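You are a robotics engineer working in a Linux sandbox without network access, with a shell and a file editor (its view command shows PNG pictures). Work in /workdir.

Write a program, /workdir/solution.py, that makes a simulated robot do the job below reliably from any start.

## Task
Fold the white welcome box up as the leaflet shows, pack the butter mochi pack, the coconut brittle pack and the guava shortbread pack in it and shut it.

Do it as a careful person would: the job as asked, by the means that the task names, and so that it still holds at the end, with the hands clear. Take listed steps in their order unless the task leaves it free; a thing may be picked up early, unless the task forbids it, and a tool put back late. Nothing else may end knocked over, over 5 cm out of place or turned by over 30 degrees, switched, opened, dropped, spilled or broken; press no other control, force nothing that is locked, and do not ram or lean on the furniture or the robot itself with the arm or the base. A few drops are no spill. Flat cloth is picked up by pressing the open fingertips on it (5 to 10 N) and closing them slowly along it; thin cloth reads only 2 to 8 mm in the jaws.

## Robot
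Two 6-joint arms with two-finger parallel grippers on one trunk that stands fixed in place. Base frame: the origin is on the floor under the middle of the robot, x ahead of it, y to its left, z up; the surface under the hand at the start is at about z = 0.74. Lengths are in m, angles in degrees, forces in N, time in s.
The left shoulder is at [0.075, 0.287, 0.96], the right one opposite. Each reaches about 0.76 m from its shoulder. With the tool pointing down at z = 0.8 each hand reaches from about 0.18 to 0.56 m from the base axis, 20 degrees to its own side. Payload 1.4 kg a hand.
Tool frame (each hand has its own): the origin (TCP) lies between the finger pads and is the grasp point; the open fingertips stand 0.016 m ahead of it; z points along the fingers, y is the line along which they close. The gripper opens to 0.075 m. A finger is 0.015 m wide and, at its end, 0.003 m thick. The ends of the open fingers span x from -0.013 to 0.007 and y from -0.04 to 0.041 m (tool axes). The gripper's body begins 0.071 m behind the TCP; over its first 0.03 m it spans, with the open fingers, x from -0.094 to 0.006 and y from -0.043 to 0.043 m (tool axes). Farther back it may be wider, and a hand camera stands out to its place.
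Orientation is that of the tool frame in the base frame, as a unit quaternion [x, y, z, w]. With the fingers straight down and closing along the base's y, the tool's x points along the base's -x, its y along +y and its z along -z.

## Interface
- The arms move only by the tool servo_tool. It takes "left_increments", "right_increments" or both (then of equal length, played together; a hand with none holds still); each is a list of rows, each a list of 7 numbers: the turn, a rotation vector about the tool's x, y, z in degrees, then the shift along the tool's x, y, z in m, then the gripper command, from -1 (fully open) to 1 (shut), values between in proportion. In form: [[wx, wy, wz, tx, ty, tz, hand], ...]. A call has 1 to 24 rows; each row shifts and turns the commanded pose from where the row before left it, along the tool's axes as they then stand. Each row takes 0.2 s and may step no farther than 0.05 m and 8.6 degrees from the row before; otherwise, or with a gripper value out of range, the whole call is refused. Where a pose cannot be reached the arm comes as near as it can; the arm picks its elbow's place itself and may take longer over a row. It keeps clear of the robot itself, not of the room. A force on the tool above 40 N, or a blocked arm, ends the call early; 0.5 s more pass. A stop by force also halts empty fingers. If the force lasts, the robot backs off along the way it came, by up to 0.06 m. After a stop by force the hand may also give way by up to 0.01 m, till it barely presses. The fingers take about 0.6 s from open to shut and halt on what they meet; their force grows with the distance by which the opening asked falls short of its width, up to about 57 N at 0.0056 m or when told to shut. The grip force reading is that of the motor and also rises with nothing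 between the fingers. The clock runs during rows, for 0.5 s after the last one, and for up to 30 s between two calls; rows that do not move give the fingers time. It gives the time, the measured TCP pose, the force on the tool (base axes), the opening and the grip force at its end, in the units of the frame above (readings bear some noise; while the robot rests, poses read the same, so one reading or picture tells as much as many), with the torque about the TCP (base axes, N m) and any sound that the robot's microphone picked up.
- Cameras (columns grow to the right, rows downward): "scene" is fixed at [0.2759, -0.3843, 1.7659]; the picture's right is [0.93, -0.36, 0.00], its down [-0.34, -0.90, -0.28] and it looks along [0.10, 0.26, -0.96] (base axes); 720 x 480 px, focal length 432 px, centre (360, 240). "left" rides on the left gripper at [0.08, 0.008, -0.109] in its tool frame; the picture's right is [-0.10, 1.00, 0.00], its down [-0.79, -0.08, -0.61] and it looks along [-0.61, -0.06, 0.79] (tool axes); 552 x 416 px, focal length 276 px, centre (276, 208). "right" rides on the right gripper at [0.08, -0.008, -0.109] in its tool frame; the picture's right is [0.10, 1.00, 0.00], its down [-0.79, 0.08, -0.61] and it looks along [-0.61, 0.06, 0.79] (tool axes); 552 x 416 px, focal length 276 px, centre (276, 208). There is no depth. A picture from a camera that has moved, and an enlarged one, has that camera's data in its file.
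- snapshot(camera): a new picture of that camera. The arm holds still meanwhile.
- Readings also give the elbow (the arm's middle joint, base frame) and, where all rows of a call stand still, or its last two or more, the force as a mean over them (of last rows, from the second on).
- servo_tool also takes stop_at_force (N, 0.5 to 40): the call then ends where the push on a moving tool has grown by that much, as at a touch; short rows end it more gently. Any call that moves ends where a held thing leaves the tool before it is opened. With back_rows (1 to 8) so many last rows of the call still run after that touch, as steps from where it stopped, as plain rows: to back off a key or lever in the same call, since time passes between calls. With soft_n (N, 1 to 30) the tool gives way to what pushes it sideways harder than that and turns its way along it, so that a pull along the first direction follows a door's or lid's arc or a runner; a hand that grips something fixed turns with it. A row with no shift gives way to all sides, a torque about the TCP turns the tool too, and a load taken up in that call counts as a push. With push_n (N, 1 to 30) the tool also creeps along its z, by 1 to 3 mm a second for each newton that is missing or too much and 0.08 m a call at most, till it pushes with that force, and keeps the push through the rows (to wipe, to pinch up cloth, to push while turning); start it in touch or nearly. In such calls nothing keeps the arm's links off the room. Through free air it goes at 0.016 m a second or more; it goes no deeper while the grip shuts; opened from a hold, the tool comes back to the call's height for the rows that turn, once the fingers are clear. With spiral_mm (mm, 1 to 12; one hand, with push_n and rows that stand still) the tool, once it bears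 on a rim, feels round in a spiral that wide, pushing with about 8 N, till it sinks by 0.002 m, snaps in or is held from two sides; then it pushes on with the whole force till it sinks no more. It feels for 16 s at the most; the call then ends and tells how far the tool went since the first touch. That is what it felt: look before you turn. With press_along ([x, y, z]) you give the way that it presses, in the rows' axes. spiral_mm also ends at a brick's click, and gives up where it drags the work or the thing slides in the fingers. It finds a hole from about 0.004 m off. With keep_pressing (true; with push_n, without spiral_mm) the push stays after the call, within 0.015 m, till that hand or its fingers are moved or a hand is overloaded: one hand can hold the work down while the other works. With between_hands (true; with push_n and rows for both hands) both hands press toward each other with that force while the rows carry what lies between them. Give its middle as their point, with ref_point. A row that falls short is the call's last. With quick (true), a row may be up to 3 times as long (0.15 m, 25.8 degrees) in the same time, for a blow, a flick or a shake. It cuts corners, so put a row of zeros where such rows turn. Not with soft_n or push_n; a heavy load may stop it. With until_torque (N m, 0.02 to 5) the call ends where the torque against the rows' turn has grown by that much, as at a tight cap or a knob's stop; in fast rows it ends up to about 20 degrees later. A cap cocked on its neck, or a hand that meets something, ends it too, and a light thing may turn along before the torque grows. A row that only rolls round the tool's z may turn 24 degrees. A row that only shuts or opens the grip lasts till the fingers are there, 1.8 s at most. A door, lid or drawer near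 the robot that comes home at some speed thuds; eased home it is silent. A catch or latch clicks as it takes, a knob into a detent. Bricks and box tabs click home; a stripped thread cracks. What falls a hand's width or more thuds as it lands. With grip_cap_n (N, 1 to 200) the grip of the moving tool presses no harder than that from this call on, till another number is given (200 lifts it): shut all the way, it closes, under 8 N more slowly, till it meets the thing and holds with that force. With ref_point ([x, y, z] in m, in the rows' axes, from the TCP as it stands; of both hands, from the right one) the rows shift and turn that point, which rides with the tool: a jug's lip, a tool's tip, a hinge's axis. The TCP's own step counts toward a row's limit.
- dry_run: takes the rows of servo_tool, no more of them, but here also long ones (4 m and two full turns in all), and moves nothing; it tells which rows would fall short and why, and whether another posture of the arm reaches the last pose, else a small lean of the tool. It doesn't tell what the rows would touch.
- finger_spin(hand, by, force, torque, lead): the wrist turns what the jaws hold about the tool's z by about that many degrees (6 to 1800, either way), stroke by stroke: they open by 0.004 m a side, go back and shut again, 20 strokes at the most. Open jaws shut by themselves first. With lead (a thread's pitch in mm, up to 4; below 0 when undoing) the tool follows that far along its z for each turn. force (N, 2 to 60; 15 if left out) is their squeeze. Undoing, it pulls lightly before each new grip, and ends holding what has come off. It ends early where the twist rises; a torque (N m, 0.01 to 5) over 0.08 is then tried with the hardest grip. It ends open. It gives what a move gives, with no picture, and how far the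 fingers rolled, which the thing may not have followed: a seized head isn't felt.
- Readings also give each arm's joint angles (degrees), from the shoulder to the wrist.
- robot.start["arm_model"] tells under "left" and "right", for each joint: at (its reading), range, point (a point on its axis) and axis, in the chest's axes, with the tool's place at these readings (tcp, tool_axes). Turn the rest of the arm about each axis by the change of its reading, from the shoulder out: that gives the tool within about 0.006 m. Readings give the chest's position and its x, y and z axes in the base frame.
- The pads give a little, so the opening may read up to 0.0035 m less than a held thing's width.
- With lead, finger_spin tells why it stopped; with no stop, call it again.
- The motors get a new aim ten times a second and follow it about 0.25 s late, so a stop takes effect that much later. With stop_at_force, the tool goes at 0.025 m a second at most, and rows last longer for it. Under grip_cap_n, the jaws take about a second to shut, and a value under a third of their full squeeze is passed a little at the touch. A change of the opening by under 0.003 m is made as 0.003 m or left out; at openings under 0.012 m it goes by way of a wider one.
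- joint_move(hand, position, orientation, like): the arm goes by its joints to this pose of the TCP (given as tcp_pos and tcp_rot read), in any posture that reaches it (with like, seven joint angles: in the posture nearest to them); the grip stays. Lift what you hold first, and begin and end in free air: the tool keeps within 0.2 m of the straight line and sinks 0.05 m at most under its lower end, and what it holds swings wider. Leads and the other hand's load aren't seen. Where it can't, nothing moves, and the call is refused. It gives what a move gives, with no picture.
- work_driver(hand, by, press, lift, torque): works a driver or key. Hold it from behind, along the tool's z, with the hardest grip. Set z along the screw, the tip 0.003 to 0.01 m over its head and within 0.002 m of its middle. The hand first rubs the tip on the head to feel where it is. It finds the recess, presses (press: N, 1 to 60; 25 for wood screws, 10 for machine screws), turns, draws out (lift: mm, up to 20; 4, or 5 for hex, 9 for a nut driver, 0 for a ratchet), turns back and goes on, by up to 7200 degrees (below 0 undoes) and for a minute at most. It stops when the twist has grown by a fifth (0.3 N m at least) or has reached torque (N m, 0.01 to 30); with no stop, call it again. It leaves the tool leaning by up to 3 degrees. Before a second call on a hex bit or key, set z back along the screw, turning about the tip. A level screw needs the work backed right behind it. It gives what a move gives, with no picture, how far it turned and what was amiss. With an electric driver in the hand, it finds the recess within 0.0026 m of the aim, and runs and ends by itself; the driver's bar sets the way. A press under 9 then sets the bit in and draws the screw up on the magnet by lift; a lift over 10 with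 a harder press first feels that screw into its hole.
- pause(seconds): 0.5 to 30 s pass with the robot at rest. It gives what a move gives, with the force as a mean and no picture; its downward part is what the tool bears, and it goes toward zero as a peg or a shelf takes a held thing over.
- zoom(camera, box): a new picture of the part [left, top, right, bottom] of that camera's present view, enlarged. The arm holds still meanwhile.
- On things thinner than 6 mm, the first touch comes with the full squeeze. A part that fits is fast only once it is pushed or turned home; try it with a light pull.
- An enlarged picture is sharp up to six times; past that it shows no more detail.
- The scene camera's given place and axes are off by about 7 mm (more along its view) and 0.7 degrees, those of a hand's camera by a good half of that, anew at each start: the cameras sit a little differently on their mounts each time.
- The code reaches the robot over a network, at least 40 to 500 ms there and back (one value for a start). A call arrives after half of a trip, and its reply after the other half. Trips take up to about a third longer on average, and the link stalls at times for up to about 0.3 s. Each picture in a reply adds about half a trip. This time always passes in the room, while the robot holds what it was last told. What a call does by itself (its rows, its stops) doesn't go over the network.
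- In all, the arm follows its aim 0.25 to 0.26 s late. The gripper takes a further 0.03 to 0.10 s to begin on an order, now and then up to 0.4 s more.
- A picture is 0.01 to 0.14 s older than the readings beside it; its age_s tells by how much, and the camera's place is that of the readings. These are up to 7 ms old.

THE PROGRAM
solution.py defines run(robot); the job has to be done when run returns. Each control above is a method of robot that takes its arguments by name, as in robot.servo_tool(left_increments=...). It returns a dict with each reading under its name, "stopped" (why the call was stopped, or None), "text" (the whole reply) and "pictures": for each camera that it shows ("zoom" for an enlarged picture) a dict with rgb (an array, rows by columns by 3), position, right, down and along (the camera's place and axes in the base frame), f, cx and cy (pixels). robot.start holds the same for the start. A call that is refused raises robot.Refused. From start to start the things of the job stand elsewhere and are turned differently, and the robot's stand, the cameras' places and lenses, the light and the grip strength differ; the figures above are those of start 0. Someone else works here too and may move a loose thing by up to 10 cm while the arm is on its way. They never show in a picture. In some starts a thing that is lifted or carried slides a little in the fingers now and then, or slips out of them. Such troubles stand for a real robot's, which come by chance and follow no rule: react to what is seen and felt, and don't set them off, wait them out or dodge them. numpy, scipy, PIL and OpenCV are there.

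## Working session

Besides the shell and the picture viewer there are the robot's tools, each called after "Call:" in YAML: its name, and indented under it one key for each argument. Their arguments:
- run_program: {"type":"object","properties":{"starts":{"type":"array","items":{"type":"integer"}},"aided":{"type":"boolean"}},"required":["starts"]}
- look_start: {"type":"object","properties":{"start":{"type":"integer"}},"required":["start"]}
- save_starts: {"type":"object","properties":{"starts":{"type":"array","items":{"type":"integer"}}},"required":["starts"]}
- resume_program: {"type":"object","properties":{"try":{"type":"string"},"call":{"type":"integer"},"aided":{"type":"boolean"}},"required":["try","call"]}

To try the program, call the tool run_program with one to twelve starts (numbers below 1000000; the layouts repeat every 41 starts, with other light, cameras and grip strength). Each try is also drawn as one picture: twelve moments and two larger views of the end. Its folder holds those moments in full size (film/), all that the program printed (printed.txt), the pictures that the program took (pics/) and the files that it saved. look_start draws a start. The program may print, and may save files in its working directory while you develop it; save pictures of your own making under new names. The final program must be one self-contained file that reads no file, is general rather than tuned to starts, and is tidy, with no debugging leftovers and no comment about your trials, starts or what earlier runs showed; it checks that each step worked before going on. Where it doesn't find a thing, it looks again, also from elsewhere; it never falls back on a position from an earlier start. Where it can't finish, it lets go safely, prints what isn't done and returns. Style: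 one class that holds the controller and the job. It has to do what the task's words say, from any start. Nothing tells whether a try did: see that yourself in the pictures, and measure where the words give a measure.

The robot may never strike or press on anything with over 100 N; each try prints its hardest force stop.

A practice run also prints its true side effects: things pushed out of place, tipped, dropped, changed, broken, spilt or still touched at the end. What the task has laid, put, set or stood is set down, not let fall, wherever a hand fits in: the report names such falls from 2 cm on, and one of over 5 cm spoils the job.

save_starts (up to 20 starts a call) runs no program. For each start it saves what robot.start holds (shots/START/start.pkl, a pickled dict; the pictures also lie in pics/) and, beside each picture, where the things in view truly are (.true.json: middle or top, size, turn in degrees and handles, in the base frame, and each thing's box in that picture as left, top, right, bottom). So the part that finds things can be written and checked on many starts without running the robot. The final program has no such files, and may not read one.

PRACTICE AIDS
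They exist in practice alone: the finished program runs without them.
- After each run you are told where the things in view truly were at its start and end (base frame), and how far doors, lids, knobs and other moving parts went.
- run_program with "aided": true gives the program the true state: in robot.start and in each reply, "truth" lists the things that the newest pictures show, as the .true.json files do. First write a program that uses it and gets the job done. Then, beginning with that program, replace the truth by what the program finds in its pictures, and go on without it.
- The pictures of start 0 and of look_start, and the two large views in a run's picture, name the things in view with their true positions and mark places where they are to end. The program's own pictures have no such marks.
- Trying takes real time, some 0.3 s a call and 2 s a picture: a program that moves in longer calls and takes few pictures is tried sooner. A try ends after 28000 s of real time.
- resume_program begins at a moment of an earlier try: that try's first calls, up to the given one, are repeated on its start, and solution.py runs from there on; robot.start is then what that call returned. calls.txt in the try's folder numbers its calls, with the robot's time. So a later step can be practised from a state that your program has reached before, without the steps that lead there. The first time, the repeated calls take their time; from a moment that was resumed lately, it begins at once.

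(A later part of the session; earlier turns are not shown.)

```bash
cd /workdir; sed -n 1,420p dev/box.py
```

```text
from arms import *


def finger_points():
    """Points on the two shut fingers, in the tool's axes, from the middle of their tips."""
    back = np.arange(0, 0.07, 0.002)
    return np.array([(x, side * (0.003 + 0.21 * b), -b) for b in back
                     for x in (0.007, -0.008 - 0.7 * b) for side in (-1, 1)])


def gripper_points(opening):
    """Points on the gripper and its camera (mm), in the tool's axes, from the middle of the fingertips."""
    fingers = [(x, side * (opening / 2 + 3 + 0.21 * b), -b) for b in range(0, 90, 3)
               for x in np.linspace(7, -10 - 0.9 * b, 5) for side in (-1, 1)]
    return np.array(fingers + [(x, y, -112) for x in range(40, 101, 5) for y in (-22, 22)])


def pack_pose(place, grip, up=0.0):
    """The tool's pose for a pack at this place; the grip is its pitch, its lean and its shift along the pack."""
    pitch, lean, shift = grip
    axes = turn(UP, place[2])
    rot = axes @ spin([lean, 0, 0]) @ spin([0, pitch, 0]) @ frame(-UP, np.array([1.0, 0, 0]))
    height = max(7, 3 + 30 * abs(sin(lean))) + 7 * abs(sin(pitch)) + up
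    return (np.r_[place[:2], height] + axes @ [shift, 0, 0]) * MM + UP * TABLE - rot[:, 2] * TIP, rot


def vantages(name):
    """Two spots from which a crease's angle shows well: over it, and well inside it."""
    _, (_, y), (across, along), _ = CREASES[name]
    if across:
        return [(across * x, min(y + 85, 250), 90) for x in (95, -38)]
    return [(0, y - along * inside, 0) for inside in (15, 130)]


class Box(Arms):
    def pinch(self, name, over, dwell, bias, standing):
        """Pins a panel's parent with one finger and works the panel up with the other.

        A low panel is taken by its free edge and rocked up; one that stands is folded over and held there.
        On a flat one both fingers must touch down, one on the card and one on the desk: the bias tilts the hand.
        Gives how much nearer to the crease than it was set down the pinning finger came as the jaws closed."""
        hand = "right"
        _, point, outward, depth = CREASES[name]
        angle = self.angle(name)
        flat, low = angle < 9, not standing
        inset = min(66.5 - depth * max(cos(max(angle - 8, 0)), 0), depth + 8)
        level = bias - np.degrees(CARD / 75) if flat else 0
        slid = lost = 0.0

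        def pose(lean, width, pitch, side, up=0.0):
            inward = -self.along(*outward)
            axis = np.cross(UP, inward)
            rot = turn(axis, lean) @ turn(inward, pitch) @ frame(-UP, side * axis)
            middle = self.at(*point, CARD + up) + (inward * (inset + slid) - turn(axis, lean) @ inward * width / 2) * MM
            return middle - rot @ [0.007 if side * pitch < 0 else -0.008 if pitch else 0, 0, TIP], rot

        def scope(grip):
            """A grip's merit, and the steepest lean that the arm reaches with it."""
            q, spare = self.inverse(hand, *pose(level, 75, *grip, 15))
            for lean in range(26 if flat else 44, 19, -3):
                if self.inverse(hand, *pose(lean, depth, *grip), q)[1] > 6:
                    break
            return lean - abs(grip[0]) * (0.8 if flat else 0.2) + 5 * min(spare, 4) + spare / 50, lean, grip

        pitches = (0, 8, -8, 16, -16) if flat else (0, 12, -12, 24, -24)
        _, steepest, grip = max(map(scope, itertools.product(pitches, (1, -1))))
        self.approach(hand, lambda: pose(level, 75, *grip, 4), 75)
        self.touch(hand)
        load, inward = 25, -self.along(*outward)
        pivot = self.at(*point, CARD) + inward * inset * MM
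        up = self.slack(hand, *pose(level, 75, *grip), pivot) / MM
        self.note(name, grip, "ease %d up %.1f" % (steepest, up))

        def pressed(lean, width, shove=0.0, short=0.0):
            """The tool leant about its pinned finger, with the jaws told to close this much past the width."""
            push = shove * inward - load * UP
            return (*self.bearing(hand, *pose(lean, width, *grip, up), push, pivot + inward * slid * MM), width - short)

        def press(*step, gain=0.15, **options):
            """Makes a step and trims the load; gives the pinned fingertip's place along the inward line."""
            nonlocal up
            self.move(hand, [pressed(*step)], **options)
            up = np.clip(up - gain * (load - self.force(hand)[2]), -10, 14)
            self.trace(name, step[0])
            return self.pose(hand)[0] @ inward / MM + self.width(hand) / 2

        for count in (4, 1):
            first = press(level, 75, gain=0.3, count=count, grip_cap_n=200)
        if low:
            lean = level
            for _ in range(10):
                before = self.width(hand)
                last = press(lean, before - 2, 0, 8, count=2, grip_cap_n=10 if flat else 14)
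                if before - self.width(hand) < 1:
                    if before < depth + inset + 2.5 or not flat:
                        break
                    lean += 0.8
            load = 28.5 + 3.5 * inward @ unit((pivot - self.shoulder(hand)) * [1, 1, 0])
            if flat:
                press(lean, self.width(hand), 0, 8, count=2)
                last = press(lean, self.width(hand), 3, 8, count=3, grip_cap_n=22)
            pinned = self.width(hand) - depth * cos(angle)
            slid, lost = last - first, inset - pinned
            self.note("slid %.0f lost %.0f" % (slid, lost))
            for more in np.linspace(0, steepest - level, 2 + steepest // 5)[1:] if lost < 20 else []:
                rise = min(depth * sin(angle) + pinned * sin(more), depth)
                lean, width = level + more, pinned * cos(more) + np.sqrt(depth ** 2 - rise ** 2) - more / 9
                short = min(8, width - pinned * sin(over - 17) / sin(over - 17 - more))
                press(lean, width, 5, short, grip_cap_n=22 if flat and more < 16 else 15)
        else:
            for bend in np.linspace(30, over, 8):
                x, z = max(0.75 * depth * cos(bend) + inset, 9), 0.75 * depth * sin(bend) - CARD
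                lean = np.clip(np.degrees(np.arctan2(z, x)), 0, steepest)
                press(lean, x / cos(lean), np.interp(bend, (50, 110, 150, 175), (0, 9, 9, 5)), count=2, grip_cap_n=30)
        self.wait(4 if low else dwell)
        self.trace(name, 99)
        load = 16
        self.move(hand, [pressed(lean, width, 2) for width in np.linspace(self.width(hand), 75, 11)[1:]], grip_cap_n=200)
        self.lift(hand, 20)
        self.measure(hand, vantages(name), {name: (max(int(angle) - 12, -2), int(0.66 * over) + 8, 2)})
        print()
        return lost

    def crease(self, name, x, over, dwell, rest):
        """With the box at this x, folds a panel up from the desk and bends it over, so that it stays standing.

        A pinning finger that slides bears too little of the load; jaws that close on nothing were tilted too far."""
        bias, stalled = -0.5, False
        for _ in range(20):
            before = self.angle(name)
            flat = before < 9
            self.station(x, 12 if flat else 25)
            lost = self.pinch(name, over, dwell, bias, before > (32 if stalled else 44))
            if self.angle(name) > rest:
                return
            stalled = not stalled and self.angle(name) < before + 5
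            rest -= self.angle(name) > rest - 5
            bias += flat * (-1.3 if lost > 30 else np.clip((lost - 5) / 8, -0.6, 1))
        raise RuntimeError("the %s would not fold up" % name)

    def station(self, x, within=10):
        """Brings the box to this x in its row, square to the robot as soon as it has a wall to be moved by."""
        centre = np.array([x, self.row])
        if self.angle("right side") > 55:
            self.carry(centre, 180, within)
        else:
            self.slide(centre, max(within, 13))

    def slide(self, centre, within):
        """Slides the flat blank over the table with two fingertips pressed on its base."""
        hand = "right"
        for _ in range(3):
            if np.linalg.norm(centre - self.shape[:2] * MM) < within * MM:
                return
            self.approach(hand, lambda: (self.at(25, 0, 8) + UP * TIP, frame(-UP, self.along(1, 0))), 75)
            self.touch(hand)
            p, rot = self.pose(hand)
            way = np.r_[centre - self.shape[:2] * MM, 0]
            length = np.linalg.norm(way) / MM
            twist = np.clip(wrap(180 - self.shape[2]), -0.3 * length, 0.3 * length)
            up = self.slack(hand, p, rot)
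            for s in np.linspace(0, 1.05, 3 + int(length / 12)):
                push = min(9, s * length) * unit(way) - 18 * UP
                self.move(hand, [self.bearing(hand, p + way * s + UP * up, turn(UP, twist * s) @ rot, push)], count=2)
                up -= 0.2 * MM * (18 - self.force(hand)[2])
                self.note("%.0f/%.0f" % (np.linalg.norm(self.force(hand)[:2]), self.force(hand)[2]))
            self.trace("right side", 0)
            self.shape[:3] += *(self.pose(hand)[0] - p)[:2] / MM, twist / 2
            self.lift(hand, 80)
            self.look(hand)

    def carry(self, centre, yaw, within):
        """Moves the box over the table by the side wall that faces the robot."""
        hand = "right"

        def poses(side):
            way, twist = np.r_[centre - self.shape[:2] * MM, 0], wrap(yaw - self.shape[2])
            p, middle = self.at(88.5, 0, 18) + UP * TIP, self.at(0, 0)
            return [(middle + way * s + turn(UP, twist * s) @ (p - middle),
                     turn(UP, twist * s) @ frame(-UP, self.along(0, side))) for s in np.linspace(0, 1, 6)]

        for _ in range(3):
            if np.linalg.norm(centre / MM - self.shape[:2]) < within and abs(wrap(yaw - self.shape[2])) < within / 2:
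                return
            side = max((1, -1), key=lambda side: self.room(hand, poses(side)))
            self.approach(hand, lambda: (poses(side)[0][0] + self.along(1, 0) * 6 * MM, poses(side)[0][1]), 40)
            self.move(hand, [(*poses(side)[0], 0)], count=6, grip_cap_n=25)
            if self.width(hand) > 1:
                self.move(hand, poses(side), step=0.012, sweep=4)
                self.follow(hand, poses(side)[-1:], tries=3, sink=0)
                self.shape[:3] = *centre / MM, yaw
            self.jaws(hand, 30, count=2, grip_cap_n=200)
            self.lift(hand, 50)
            self.measure(hand, vantages("right side")[1:], {"right side": (50, 104, 2)})

    def apart(self, hand, poses, least):
        """An orientation, leaning away from the other hand, with which all of poses(orientation) are in reach."""
        side = 1 if hand == "right" else -1
        away = unit((poses(np.eye(3))[0][0] - self.shoulder(hand)) * [1, 1, 0])
        best = -np.inf, None
        for more in range(0, 56, 4):
            rot = frame(self.along(0, side) * -np.tan(np.radians(least)) + away * np.tan(np.radians(more)) - UP,
                        self.along(1, 0))
            way = poses(rot)
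            spare = self.room(hand, [(way[0][0] + UP * 45 * MM, way[0][1])] + way)
            if spare > best[0]:
                best = spare + 1, rot
            if spare > 8:
                break
        return best[1]

    def hold(self, hand, x, y):
        """Pins the base to the table with the shut fingers."""
        def pose(rot):
            return self.at(x, y, CARD + 5) - rot[:, 2] * TIP, rot

        rot = self.apart(hand, lambda rot: [pose(rot)], 18)
        self.approach(hand, lambda: pose(rot), 0)
        self.touch(hand)
        self.bear_down(hand)
        self.trace("right side", 0, hand)

    def withdraw(self, hand):
        """Takes a hand up and out of the other one's way."""
        if self.pose(hand)[0][2] < 0.86:
            self.lift(hand, 70)
        p = self.at(40, 230 if hand == "right" else -320, 200)
        self.hover(hand, p, frame(-UP, self.along(1, 0)), self.opening[hand])

    def bend_over(self, name, over, lower):
        """Pushes a standing side over and down with the shut right fingers, so that it springs back to square."""
        hand, first, depth = "right", min(self.angle(name) - 8, 80), CREASES[name][3]

        def pose(angle, rot, clear=0.0):
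            hinge, out, _, normal = self.panel(name, angle)
            radius, points = depth - np.interp(angle, (70, 135), (18, 12 + lower)), finger_points() @ rot.T
            points = points[points @ out < (depth + 1 - radius) * MM + max(0, np.min(points @ out))]
            tip = hinge + (self.along(0, 1) * 50 + out * radius - normal * (CARD / 2 + clear)) * MM
            return tip - normal * np.max(points @ normal) - rot[:, 2] * TIP, rot

        angles = np.linspace(first, 135, 6)[1:]
        rot = self.apart(hand, lambda rot: [pose(first, rot, 7)] + [pose(a, rot) for a in angles], 10)
        self.approach(hand, lambda: pose(first, rot, 7), 0)
        self.follow(hand, [pose(a, rot) for a in angles])
        lead = 0.0
        for angle, push in np.linspace((135, 6), (over, 22), 8)[1:]:
            _, out, _, normal = self.panel(name, angle)
            p, lateral = pose(angle, rot)[0], min(push + 2, 18)
            self.move(hand, [self.bearing(hand, p + out * lead, rot, normal * [lateral, lateral, push])], count=2)
            lead = np.clip(lead + 0.5 * (p - self.pose(hand)[0]) @ out, -8 * MM, 8 * MM)
            self.trace(name, angle)
            self.note("%.0f" % (lead / MM))
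        self.wait(4)
        self.move(hand, [pose(a, rot, 4) for a in (135, 110, 92)], count=2)
        self.lift(hand)
        front, back = (ear for ear in CREASES if CREASES[ear][0] == name)
        self.measure(hand, vantages(name), {name: (64, 108, 2), back: (-60, 10, 4)})
        self.shape = self.bent({front: self.angle(back)})
        print()

    def fold_ear(self, name, hand, dwell):
        """Sweeps an ear in and far past square with the shut fingers, while the other hand holds the base.

        The fingers push low and rise as they go, or the ear's corner would dig into the card below."""
        wall, (side, end), _, length = CREASES[name]
        sign = np.sign(side)

        def pose(angle, clear=0.0):
            height = np.interp(angle, (-5, 70, 150), (9, 25, 11))
            radius = np.interp(angle, (30, 90), (length - 10, 38))
            hinge = self.at(sign * (88 + 45 * cos(self.angle(wall)) * (1 if clear else 0.4)), end, height)
            fold = turn(UP, sign * np.sign(end) * angle)
            out, normal = fold @ self.along(0, end), fold @ self.along(-sign, 0)
            rot = turn(self.along(1, 0), -12 * np.sign(end)) @ frame(-UP, self.along(1, 0))
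            if sign > 0:
                rot = rot @ turn(UP, -np.sign(end) * np.interp(angle, (30, 150), (-45, 0)))
            else:
                rot = turn(self.along(0, 1), np.interp(angle, (70, 125), (0, 25))) @ rot
            tip = hinge + out * radius * MM
            for _ in range(3):
                rot = self.eased(hand, tip, rot, 7)
                points = finger_points() @ rot.T
                points = points[points[:, 2] < (48 - height if clear else 42 - height) * MM]
                tip = (hinge + out * (radius * MM - np.mean(points @ out))
                       - normal * ((CARD / 2 + clear) * MM + np.max(points @ normal)))
            return tip - rot[:, 2] * TIP, rot

        first = min(self.angle(name) - 5, 80)
        angles = np.r_[np.arange(first + 20, 152, 24), 160, 160]
        self.approach(hand, lambda: pose(first, 9), 0)
        self.note("pitch", *["%.0f" % np.degrees(np.arcsin(pose(a)[1][:, 2] @ self.along(-1, 0))) for a in angles[:5]])
        if self.follow(hand, [pose(a) for a in angles], most=12):
            self.wait(dwell)
            self.move(hand, [pose(a, 4) for a in (120, 85)])
        self.lift(hand, 50)
        self.measure(hand, [(np.clip(side, -20, 65), 1.7 * end, 0)], {name: (-60, 112, 2)})
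        print()

    def front_pose(self, u, z, lean, width, pitch):
        """The left tool with its inner fingertip u inside the front crease and z over the table."""
        rot = turn(self.along(0, 1), pitch) @ turn(self.along(1, 0), lean) @ frame(-UP, self.along(1, 0))
        inner = np.sign(rot[:, 1] @ self.along(0, 1)) * rot[:, 1]
        return self.at(0, u - 91.5, z) - inner * width / 2 * MM - rot[:, 2] * TIP, rot, width

    def front_way(self, rows):
        """The left tool's poses for rows of front_pose, pitched outward as far as the arm needs to reach them."""
        for pitch in range(0, 44, 4):
            way = [self.front_pose(*row, pitch) for row in rows]
            if self.room("left", way) > 7:
                break
        return way

    def wall_grip(self, y, out=0.0):
        """The right tool's pose for gripping the side wall that faces the robot."""
        p = self.at(88.5 + out, y, 18) + UP * TIP
        return p, max((frame(-UP, self.along(0, side)) for side in (1, -1)), key=lambda rot: self.room("right", [(p, rot)]))

    def fold_sides(self):
        self.survey(PACKS)
        rows = [row for row in self.shape[1] - np.arange(0, 41, 10) if row == self.shape[1] or row > -250]
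        self.row = max(rows, key=lambda row: min(6, *(self.gap([x, row, 180]) for x in (400, self.inboard / MM)))) * MM
        self.note("row", self.row)
        self.crease("right side", self.inboard, 135, 4, 62)
        self.crease("left side", 0.40, 135, 4, 62)

    def square_sides(self):
        """Bends both sides far over, while the left hand holds the base, so that they stand square."""
        self.station(np.interp(self.row, (-0.26, -0.19), (0.385, 0.415)))
        for name, x in (("right side", 0), ("left side", 42)):
            self.withdraw("right")
            if self.holder:
                self.lift("left")
            self.hold("left", x, -40)
            over, lower = 157, 0
            for _ in range(4):
                self.bend_over(name, over, lower)
                if self.angle(name) > 89:
                    break
                slipped = self.angle(name) < 81
                over, lower = min(over + 5 * (not slipped), 166), min(lower + 5 * slipped, 10)
            if self.angle(name) < 82:
                raise RuntimeError("the %s would not stand square" % name)

    def fold_ears(self):
        for end, pusher, dwell, rest in (("back", "right", 3, 83), ("front", "left", 0.5, 76)):
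            if end == "front":
                self.withdraw("left")
                self.hold("right", 0, 40)
            for name in ("right %s ear" % end, "left %s ear" % end):
                for _ in range(4):
                    self.fold_ear(name, pusher, dwell)
                    if self.angle(name) > rest:
                        break
                else:
                    raise RuntimeError("the %s would not fold in" % name)
        self.withdraw("right")
        self.shape = self.bent({side: min(self.angle(side), 87) for side in ("right side", "left side")})

    def reach_under(self):
        """Tips the tray back by its near wall and slips the left fingers under the inner wall's free end."""
        rows = [(-116, 30, 53, 0), (-92, 29, 53, 0), (-70, 29, 53, 0), (-69, 46, 46, 0), (-58, 60, 38, 0), (-38, 72, 33, 0),
                (-20, 76, 30, 0), (-60, 62, 38, 0), (-110, 55, 40, 0)]
        self.station(np.interp(self.row, (-0.26, -0.19), (0.385, 0.415)), 35)
        self.hover("left", *self.front_way(rows)[0])
        self.look("left")
        way = self.front_way(rows)
        self.approach("right", lambda: self.wall_grip(0, 2), 45)
        p, rot = self.wall_grip(0)
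        self.move("right", [(p, rot, 0)], count=6, grip_cap_n=30)
        hinge, tilt = self.at(0, 91.5), turn(self.along(1, 0), -13)
        self.move("right", [(hinge + tilt @ (p - hinge) + UP * 3 * MM, tilt @ rot)], count=5)
        self.state()
        self.travel("left", *way[0])
        self.follow("left", way[1:3])
        self.move("right", [(p, rot)], count=5)
        self.follow("left", way[3:7])
        self.wait(4)
        self.move("left", way[7:])
        self.jaws("right", 40, count=2, grip_cap_n=200)
        self.lift("right")
        self.measure("left", [(0, -170, 0)], {"front wall": (0, 70, 2)})

    def roll(self, rows):
        """Takes the inner wall over the ears along these rows, clamps it to the front wall and draws it down."""
        hand = "left"
        rows = rows + [(21, 34, 17, 45), (18, 23, 10, 37), (16, 13, 4, 32), (15, 6, 2, 30), (15, 18, 2, 30)]
        self.withdraw(hand)
        self.hold("right", 0, 45)
        self.hover(hand, *self.front_way(rows)[0])
        self.glance(hand, "front wall")
        *way, high = self.front_way(rows)
        self.approach(hand, lambda: way[0], way[0][2])
        self.follow(hand, way[1:-5])
        self.follow(hand, way[-5:], limit=0)
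        self.jaws(hand, 4, count=7)
        self.trace("wall top", 0, hand)
        for _ in range(3):
            if "click" not in self.heard:
                self.draw_down(*high[:2])
        self.jaws(hand, 30, count=3, grip_cap_n=200)
        self.lift(hand)
        self.withdraw(hand)
        self.lift("right")
        self.shape = self.bent({"front wall": 90, "wall top": 85, "inner wall": 92, "right side": 90, "left side": 90,
                                "right front ear": 90, "left front ear": 90})

    def draw_down(self, p, rot):
        """Bears down on the clamped walls and eases the grip till the fingers slip and drag the inner one along."""
        hand = "left"
        self.jaws(hand, 16, count=3, grip_cap_n=200)
        self.move(hand, [(p, rot, 16), (p, rot, 0)], count=4)
        self.trace("wall top", 101, hand)
        for cap in [22] * 8 + [18] * 3 + [15, 15, 12, 12, 9, 9, 6, 6]:
            self.shift(hand, -UP * 2.5 * MM * (self.force(hand)[2] < 21), grip_cap_n=cap)
            self.trace("wall top", cap, hand)
            if "click" in self.heard or self.pose(hand)[0][2] < p[2] - 11 * MM:
                break
        self.move(hand, [(self.pose(hand)[0] - UP * 2 * MM, rot)])

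    def seat(self):
```

```bash
cd /workdir; sed -n 420,810p dev/box.py
```

```text
    def seat(self):
        """Presses the wall top down, so that the tabs go right home."""
        hand = "right"
        rot = turn(self.along(1, 0), -7) @ frame(-UP, self.along(0, 1))
        self.approach(hand, lambda: (self.at(0, -84.5, 57) - rot[:, 2] * TIP, rot), 0)
        self.touch(hand)
        p = self.pose(hand)[0]
        for load in (14, 22):
            self.move(hand, [self.bearing(hand, p, rot, -load * UP)], count=2)
            self.trace("wall top", load)
        self.lift(hand)

    def roll_front(self):
        """Stands the front wall up and rolls the inner wall over till its tabs click; again if it springs back."""
        angle, self.heard = self.angle("front wall"), ""
        rows = [(-104 * cos(angle) - 14, 100 * sin(angle) - 10, 42, 0), (-58, 60, 38, 0), (-41, 72, 31, 20),
                (-21, 79, 28, 50), (-1, 80, 28, 58), (17, 76, 28, 58), (30, 66, 28, 58), (30, 54, 26, 56), (24, 44, 23, 52)]
        for _ in range(4):
            if self.angle("wall top") > 30:
                rows = [(-12, 76, 30, 75), (10, 76, 30, 75), (35, 72, 30, 70), (46, 64, 30, 58), (38, 52, 26, 50),
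                        (27, 42, 21, 46)]
            self.roll(rows)
            self.seat()
            if "click" in self.heard:
                self.shape = self.bent({"wall top": 93, "inner wall": 86})
                return
            self.shape = self.bent({"front wall": 50, "wall top": 54, "inner wall": 57})
        raise RuntimeError("the front wall's tabs did not click home")

    # ---------------------------------------------------------------- packing

    def spot_packs(self, view):
        """Notes the places of the packs that a view shows plainly, and gives their names."""
        found = {name: find_pack(view, name) for name in PACKS}
        seen = {name: place for name, (place, share) in found.items() if share > 0.75}
        self.places.update(seen)
        return set(seen)

    def survey(self, names):
        """Looks for these packs with the left hand from several sides, and last with the scene camera."""
        missing = set(names)
        for x, y, z, roll in ((0.27, 290, 1.0, 0), (0.39, 350, 0.94, 0), (0.33, 220, 1.0, 0), (0.44, 40, 0.94, 0),
                              (0.47, 270, 0.94, 0), (0.28, 90, 1.0, 0), (0.44, 330, 0.94, 60), (0.44, 170, 0.94, -60)):
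            spot = np.array([x, (self.shape[1] + y) * MM, z])
            self.hover("left", spot, frame(-UP, turn(UP, roll) @ [-1, 0, 0]), 75)
            missing -= self.spot_packs(self.view("left"))
            if not missing:
                break
        self.park("left")
        if missing:
            missing -= self.spot_packs(self.overview(np.array([0.45, 0.0, TABLE]), (300, 380)))
        if missing:
            raise RuntimeError("the %s is not to be seen" % " and the ".join(missing))

    def gap(self, goal):
        """How near (mm) the flat blank comes to the packs on its way to this place and turn."""
        way = np.linspace(self.shape[:3], goal, 8)
        rims = np.vstack([RIM_PLACE @ turn(UP, yaw)[:2, :2].T + (x, y) for x, y, yaw in way])
        return min(outside(pack_corners(*entry)[:4, :2], rims).min() for entry in self.places.items())

    def footprint(self, name):
        """The corners of a pack in the box's frame (mm)."""
        return (pack_corners(name, self.places[name])[:4, :2] - self.shape[:2]) @ self.axes()[:2, :2]

    def stowed(self, name):
        """Whether a pack lies square in the box, clear of where the lid's wings and flap will go."""
        x, y = self.footprint(name).T
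        return np.abs(x).max() < 75 and -82 < y.min() and y.max() < 90 and np.ptp(y) < PACKS[name][0][0] + 20

    def slot(self, name):
        """The places where a pack is lowered into the box, behind those that lie there, and to which it nudges them up."""
        others = [other for other in PACKS if other != name and self.stowed(other)]
        behind = max([-75] + [self.footprint(other)[:, 1].max() for other in others])
        front = max(-66, -71 + sum(PACKS[other][0][0] + 6.5 for other in others))
        half = PACKS[name][0][0] / 2
        ys = min(behind + 18 + half, 80 - half), max(front, behind - 4) + half
        return [np.r_[self.at(5, min(y, ys[0]))[:2] / MM, self.shape[2]] for y in ys]

    def clearance(self, name, pose, opening):
        """How far (mm) the gripper stays from the box and from the packs other than this one."""
        points = (pose[0] + pose[1][:, 2] * TIP) / MM + gripper_points(opening) @ pose[1].T
        gaps = []
        for panel, rot, shift in zip(PANELS, *layout(self.shape)):
            local = (points - shift) @ rot
            gaps.append(np.maximum(outside(outline(panel), local[:, :2]), np.abs(local[:, 2] - CARD / 2) - CARD / 2).min())
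        for other in set(PACKS) - {name}:
            corners = pack_corners(other, self.places[other])
            gaps.append(np.maximum(outside(corners[:4, :2], points[:, :2]), points[:, 2] - corners[4, 2]).min())
        return min(gaps)

    def pack_way(self, start, goal, grip):
        """The tool's poses that carry a pack from place to place: low over the desk, higher over the box's walls."""
        places = np.linspace(start, goal, 3 + int(max(np.linalg.norm((goal - start)[:2]) / 25, abs(goal - start)[2] / 20)))
        near = np.array([outside(pack_corners(next(iter(PACKS)), place)[:4, :2], self.walls()).min() < 35
                         or np.linalg.norm(place[:2] - self.shape[:2]) < 100 for place in places])
        return [pack_pose(place, grip, 75 if high else 32) for place, high in zip(places, near)]

    def walls(self):
        """Points (mm) along the tray's walls."""
        return np.array([self.at(*point)[:2] / MM for s in range(-90, 91, 10)
                         for point in ((s, -92), (s, 90), (88, s), (-88, s))])

    def route(self, name, hand, goals, pitches, leans=(0,), skews=(0,)):
        """The plainest way for this hand to take a pack to one of the goals: hand, grip, start, end and opening.

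        Jaws that come down askew turn the pack as they shut."""
        width, best = PACKS[name][0][0], (np.inf, None)
        choices = [(np.abs(choice) @ [0.1, 0.3, 0.12, 0.14], *choice)
                   for choice in itertools.product(pitches, leans, (0, -21, 21), skews)]
        for (cost, *grip, skew), flip in itertools.product(sorted(choices), (0, 180)):
            start, opening = self.places[name] + [0, 0, flip], width + 18 + abs(skew) / 2
            start += grip[2] * (turn(UP, start[2]) - turn(UP, start[2] + skew))[:, 0] + [0, 0, skew]
            first = pack_pose(start, grip, self.floor(name))
            if cost >= best[0] or self.room(hand, [first, pack_pose(start, grip, 32)]) < 4:
                continue
            free = self.clearance(name, first, opening)
            for (rank, goal), around in itertools.product(enumerate(goals if free > -2 else []), (0, 180)):
                twist = (goal[2] - start[2] + 90) % 180 - 90
                end = np.r_[goal[:2], start[2] + twist - around * np.sign(twist)]
                last = pack_pose(end, grip, CARD)
                total = cost + 0.8 * max(0, 6 - free) + abs(end - start)[2] / 180 + rank / 6
                if (total < best[0] and self.room(hand, [last]) > 4 and self.clearance(name, last, width + 2) > 1
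                        and self.room(hand, [first, *self.pack_way(start, end, grip), last]) > 3):
                    best = total, (hand, grip, start, end, opening)
        return best[1]

    def plan(self, name, hands=HANDS):
        """A route for a pack: into the box, or else to the free strip before it, which both hands reach."""
        stages = []
        for y, x in itertools.product((-150, -136, -200), (0, -50, 50, -100)):
            stage = np.r_[self.at(x, y)[:2] / MM, self.shape[2]]
            rim = np.linspace(*pack_corners(name, stage)[[[0, 3], [1, 2]], :2], 9).reshape(-1, 2)
            gaps = [outside(pack_corners(other, self.places[other])[:4, :2], rim).min() for other in set(PACKS) - {name}]
            if min(gaps) > 14 and np.linalg.norm(self.places[name][:2] - stage[:2]) > 25:
                stages.append(stage)
        ways = [(hand, self.slot(name)[:1], (0, 10, -10, 20)) for hand in reversed(hands)]
        ways += [(hand, stages, (0, 12, -12, 24, -24, 34, 44), (0, 10, -10), (0, 22, -22)) for hand in hands]
        return next(filter(None, (self.route(name, *way) for way in ways)), None)

    def floor(self, name):
        """How high over the desk a pack lies (mm)."""
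        return CARD * (np.abs(self.footprint(name).mean(0)).max() < 80)

    def transfer(self, name, hand, grip, start, end, opening):
        """Takes a pack with a light grip and sets it down at the end of its route."""
        width = PACKS[name][0][0]
        self.travel(hand, *pack_pose(start, grip, 34 + 8 * self.floor(name)), opening)
        self.follow(hand, [pack_pose(start, grip, self.floor(name) + up) for up in (28, 22, 10, 0)])
        self.move(hand, [(*self.command[hand], 0)], count=8, grip_cap_n=5)
        self.note("held %.1f" % self.width(hand), self.reading[hand + "_grip_force"])
        if abs(self.width(hand) - width) < 6 and self.move(hand, self.pack_way(start, end, grip), step=0.015, sweep=5):
            ends = [end]
            if np.linalg.norm(end[:2] - self.shape[:2]) < 90:
                self.glance(hand)
                ends = [np.r_[place[:2], end[2] + (place[2] - end[2] + 90) % 180 - 90] for place in self.slot(name)]
            way = [(ends[0], up) for up in (66, 45, 28)] * (len(ends) - 1) + [(ends[0], 12), (ends[-1], 6)]
            self.follow(hand, [pack_pose(place, grip, up) for place, up in way], tries=2)
            self.follow(hand, [pack_pose(ends[-1], grip, 2 * (len(ends) - 1) - 0.5)], tries=2)
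            self.note("w %.1f F %.0f" % (self.width(hand), self.force(hand)[2]))
            self.places[name] = ends[-1]
        self.jaws(hand, min(75, max(self.width(hand), width) + 7), count=4)
        self.lift(hand, 70)

    def find(self, hand, name, rot):
        """Looks for a pack from over its last place, or from as near as the upright hand comes; else all around."""
        out = np.r_[self.places[name][:2] * MM, 0] - self.shoulder(hand)
        short = max(0, np.linalg.norm(out) - 0.47)
        spot = self.shoulder(hand) + out - unit(out) * short + UP * (0.865 + short / 2)
        self.hover(hand, spot, frame(-UP, -out if short > 0.05 else rot[:, 0]), 75)
        view = self.view(hand)
        if np.linalg.norm(self.places[name][:2] - self.shape[:2]) < 90:
            self.glance(hand)
        if name not in self.spot_packs(view):
            self.aside("right")
            self.survey([name])

    def pack(self):
        """Puts the packs in the box in their order; one that blocks the way goes first."""
        self.station(0.43, 15)
        self.park("right")
        self.survey(PACKS)
        for _ in range(24):
            left = [name for name in PACKS if not self.stowed(name)]
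            name, plan = next(((name, plan) for name in left for plan in [self.plan(name)] if plan), (None, None))
            if not plan:
                break
            hand, grip, start = plan[:3]
            self.note(name, hand, grip, start, plan[3])
            self.aside("left" if hand == "right" else "right")
            self.find(hand, name, pack_pose(start, grip)[1])
            plan = self.plan(name, [hand])
            if plan and np.linalg.norm(self.places[name][:2] - start[:2]) < 30:
                self.transfer(name, *plan)
                self.find(hand, name, self.command[hand][1])
                self.note(self.footprint(name).mean(0))
                print()
        if left:
            raise RuntimeError("the %s could not be packed" % " and the ".join(left))

    def aside(self, hand):
        """Parks a hand unless it is far from the box and the packs."""
        if self.pose(hand)[0][1] * (1 if hand == "left" else -1) < 0.36:
            self.park(hand)

    # ---------------------------------------------------------------- shutting

    def fold_flap(self):
        self.row = np.clip(-0.08, self.shape[1] * MM + 0.05, self.shape[1] * MM + 0.12)
        self.aside("left")
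        self.crease("lid flap", 0.41, 115, 4, 56)

    def fold_wings(self):
        self.crease("left lid wing", 0.41, 164, 3, 92)
        self.crease("right lid wing", max(0.445, self.inboard - 0.01), 164, 3, 92)

    def lid_point(self, wall, lid, x, s, out):
        """A point s from the lid's crease and so far out from its inner face, at these angles."""
        rot, shift = (part[PANELS.index("lid")] for part in layout(self.bent({"back wall": wall, "lid": lid})))
        return (rot @ [x, CREASES["lid"][1][1] + s, CARD / 2 + out] + shift) * MM

    def measure_lid(self):
        """Gives the sum of the back wall's and the lid's angles: 180 when the box is shut.

        A shut lid's rims lie on the tray's, so it is the packs that tell whether the box is open."""
        self.hover("right", self.at(40, -10, 290), frame(-UP, self.along(1, 0)), 75, 0.99)
        if len(self.spot_packs(self.look("right", "back wall"))) > 1 or self.angle("back wall") < 60:
            self.shape = self.bent({"back wall": min(self.angle("back wall"), 46), "lid": min(self.angle("lid"), 54)})
            self.measure("right", [(50, 30, 0), (50, 190, 0)], {"back wall": (0, 72, 4), "lid": (0, 64, 2)}, 290)
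        else:
            self.measure("right", [(20, 130, 0), (50, 165, 0)], {"lid": (24, 100, 1)}, 165, -35)
        return self.angle("back wall") + self.angle("lid")

    def steady(self):
        """Sets the shut left fingers against the front wall, so that the box cannot slide while the lid goes up."""
        rows = [(-18, 35, 40, 0), (-10, 25, 40, 0), (-3, 25, 40, 0)]
        self.approach("left", lambda: self.front_way(rows)[0], 0)
        self.follow("left", self.front_way(rows)[1:])

    def raise_lid(self):
        """Stands the back wall and the lid up by the near wing, which swivels in the fingers, till they stay raised."""
        hand = "right"

        def pose(wall, lean, tilt):
            swivel = turn(self.along(1, 0), lean * wall / 85 - wall) @ frame(-UP, self.along(0, 1))
            return self.lid_point(wall, 0, 79, 105, 28), turn(self.along(1, 0), wall) @ turn(self.along(0, 1), tilt) @ swivel

        grips = [(lean, -7) for lean in range(55, 20, -5)] + [(25, 0), (25, 5), (20, 5)]
        for _ in range(3):
            first, angles = self.angle("back wall"), np.linspace(self.angle("back wall"), 85, 7)
            grip = next((grip for grip in grips if self.room(hand, [pose(a, *grip) for a in angles]) > 6), grips[-1])
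            self.note("grip", grip)
            self.approach(hand, lambda: pose(first, *grip), 36, 0.87)
            self.jaws(hand, 0, count=5, grip_cap_n=14)
            if self.width(hand) > 1:
                self.follow(hand, [pose(a, *grip) for a in angles[1:]])
                self.wait(4)
                self.follow(hand, [pose(a, *grip) for a in (65, 45)])
            self.jaws(hand, 36, count=3, grip_cap_n=200)
            p, rot = self.command[hand]
            self.move(hand, [(p - rot[:, 2] * 50 * MM, rot)])
            if self.measure_lid() > 25:
                return
        raise RuntimeError("the lid would not stay raised")

    def lid_pose(self, wall, lid, clear=0.0):
        """The right tool with its shut fingers on the lid's outer face."""
        total = wall + lid
        lean = np.interp(total, (15, 50, 90, 160), (-43, -37, -25, -28))
        rot = turn(self.along(1, 0), lean) @ frame(-UP, self.along(1, 0))
        s = np.interp(total, (15, 45, 90, 150), (150, 140, 120, 95))
        hinge = self.lid_point(wall, lid, 0, 0, 0)
        out, normal = unit(self.lid_point(wall, lid, 0, 1, 0) - hinge), unit(self.lid_point(wall, lid, 0, 0, 1) - hinge)
        rot = self.eased("right", hinge + out * s * MM + UP * 0.03, rot)
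        near = finger_points() @ rot.T
        near = near[near @ out < (174 - s) * MM + max(0, np.min(near @ out))]
        tip = hinge + out * s * MM - normal * ((CARD / 2 + clear) * MM + np.max(near @ normal))
        return tip - rot[:, 2] * TIP, rot

    def swing_lid(self):
        """Goes under the raised lid with the right fingers and pushes it over, till it stands ajar over the box."""
        hand, wall, lid = "right", self.angle("back wall"), self.angle("lid")
        p, rot = self.lid_pose(wall, lid, 10)
        self.travel(hand, p + self.along(0, 1) * 42 * MM, rot, 0, max(0.91, self.lid_point(wall, lid, 0, 173, 0)[2] + 0.05))
        self.follow(hand, [(p, rot)])
        way = [self.lid_pose(*angles) for angles in np.linspace((wall, lid), (90, max(lid, 30)), 8)]
        way += [self.lid_pose(90, angle) for angle in (40, 50, 58, 66) if angle > lid]
        self.shape = self.bent({"back wall": 90, "lid": 66})
        return self.follow(hand, way, most=18)

    def tuck_way(self, rows):
        """The left tool's poses for rows of: the outer fingertip's y and z, the inner one's y, and the lid's slope."""
        def pose(y, z, inner, slope, pitch):
            top = 51.2 + (91.5 - inner) * np.tan(np.radians(slope))
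            lean, width = np.degrees(np.arctan2(top - z, inner - y)), np.hypot(top - z, inner - y)
            return self.front_pose(inner + 91.5, top + 7.5 * sin(pitch), lean, width, pitch)

        for pitch in range(0, 44, 4):
            way = [pose(*row, pitch) for row in rows]
            if self.room("left", way) > 7:
                break
        return way

    def tuck(self):
        """One left finger holds the lid down while the other tucks the flap in; the right fingers back the box up."""
        rows = [(-190, 122, -122, 24), (-119, 120, -51, 33), (-118, 104, -48, 26), (-112, 92, -45, 20),
                (-94, 83, -40, 19), (-84, 76, -34, 18.5), (-74, 72, -28, 18), (-67, 68, -22, 17),
                (-70, 62, -20, 13), (-77, 59, -22, 9), (-88, 60, -26, 4), (-100, 57, -31, 0)]
        p, rot = self.pose("left")
        self.move("left", [(p + UP * 2 * MM, rot), (p - rot[:, 2] * 60 * MM, rot)], count=2)
        self.travel("left", *self.tuck_way(rows)[0], 0.88)
        self.glance("left", "back wall")
        way = self.tuck_way(rows)
        self.follow("left", way[1:4])
        self.state()
        p, rot = self.pose("right")
        self.move("right", [(p + UP * 25 * MM, rot), (p + UP * 25 * MM + self.along(0, 1) * 0.1, rot)])
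        rot = self.eased("right", self.at(0, 100, 80), turn(self.along(1, 0), -35) @ frame(-UP, self.along(1, 0)))
        behind = (125, 60), (118, 38), (104, 38), (95, 38)
        self.follow("right", [(self.at(0, y, z) - rot[:, 2] * TIP, rot) for y, z in behind])
        self.state()
        if self.follow("left", way[4:8], tries=2, most=16) and self.follow("left", way[8:], most=20):
            self.wait(8)
        self.state()

    def press_lid(self):
        """Presses a lid that stands a little ajar right down."""
        def way(rot):
            return [(self.at(0, -60, z) - rot[:, 2] * TIP, rot) for z in (100, 85, 70, 60, 54, 50, 47)]

        rot = self.apart("left", way, 5)
        self.approach("left", lambda: way(rot)[0], 0, 0.87)
        self.follow("left", way(rot)[1:], most=16)
        self.wait(8)

    def shut(self):
        """Raises the lid, swings it over and tucks it in, till it stays shut with the hands clear."""
        total = presses = 0
        self.station(0.43, 25)
        for _ in range(10):
            if total > 155:
                presses += 1
                self.press_lid()
            else:
                self.steady()
                if total <= 25:
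                    self.raise_lid()
                if self.swing_lid():
                    self.tuck()
            self.lift("left", 70)
            self.park("left", 0.88)
            if total <= 155:
                self.shift("right", self.along(0, 1) * 35 * MM)
                self.lift("right", 80)
            self.park("right", 0.88)
            self.shape = self.bent({"back wall": 88, "lid": 92, "lid flap": 88})
            self.wait(10)
            total = self.measure_lid()
            self.state()
            if total > 178.5 - min(presses, 4):
                self.park("right", 0.95)
                return
            self.shape = self.bent({"lid flap": 70})
        raise RuntimeError("the lid would not stay shut")

    # ---------------------------------------------------------------- the job

    def let_go(self):
        """Opens both hands a little where they are and takes them away."""
        for hand in HANDS:
            self.tare(hand)
            self.jaws(hand, self.width(hand) + 10, count=4)
            self.lift(hand, 80)
        for hand in HANDS:
            self.park(hand, 0.9)

    def work(self):
        stages = {"folding the box up": (self.get_bearings, self.fold_sides, self.square_sides, self.fold_ears,
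                                         self.reach_under, self.roll_front),
                  "packing it": (self.pack,),
                  "shutting it": (self.fold_flap, self.fold_wings, self.shut)}
        for done, steps in enumerate(stages.values()):
            try:
                for step in steps:
                    step()
            except (RuntimeError, self.robot.Refused) as trouble:
                print("Not done: %s (%s)." % (", ".join(list(stages)[done:]), trouble))
                self.let_go()
                return
        print("The box is folded, packed and shut.")
```

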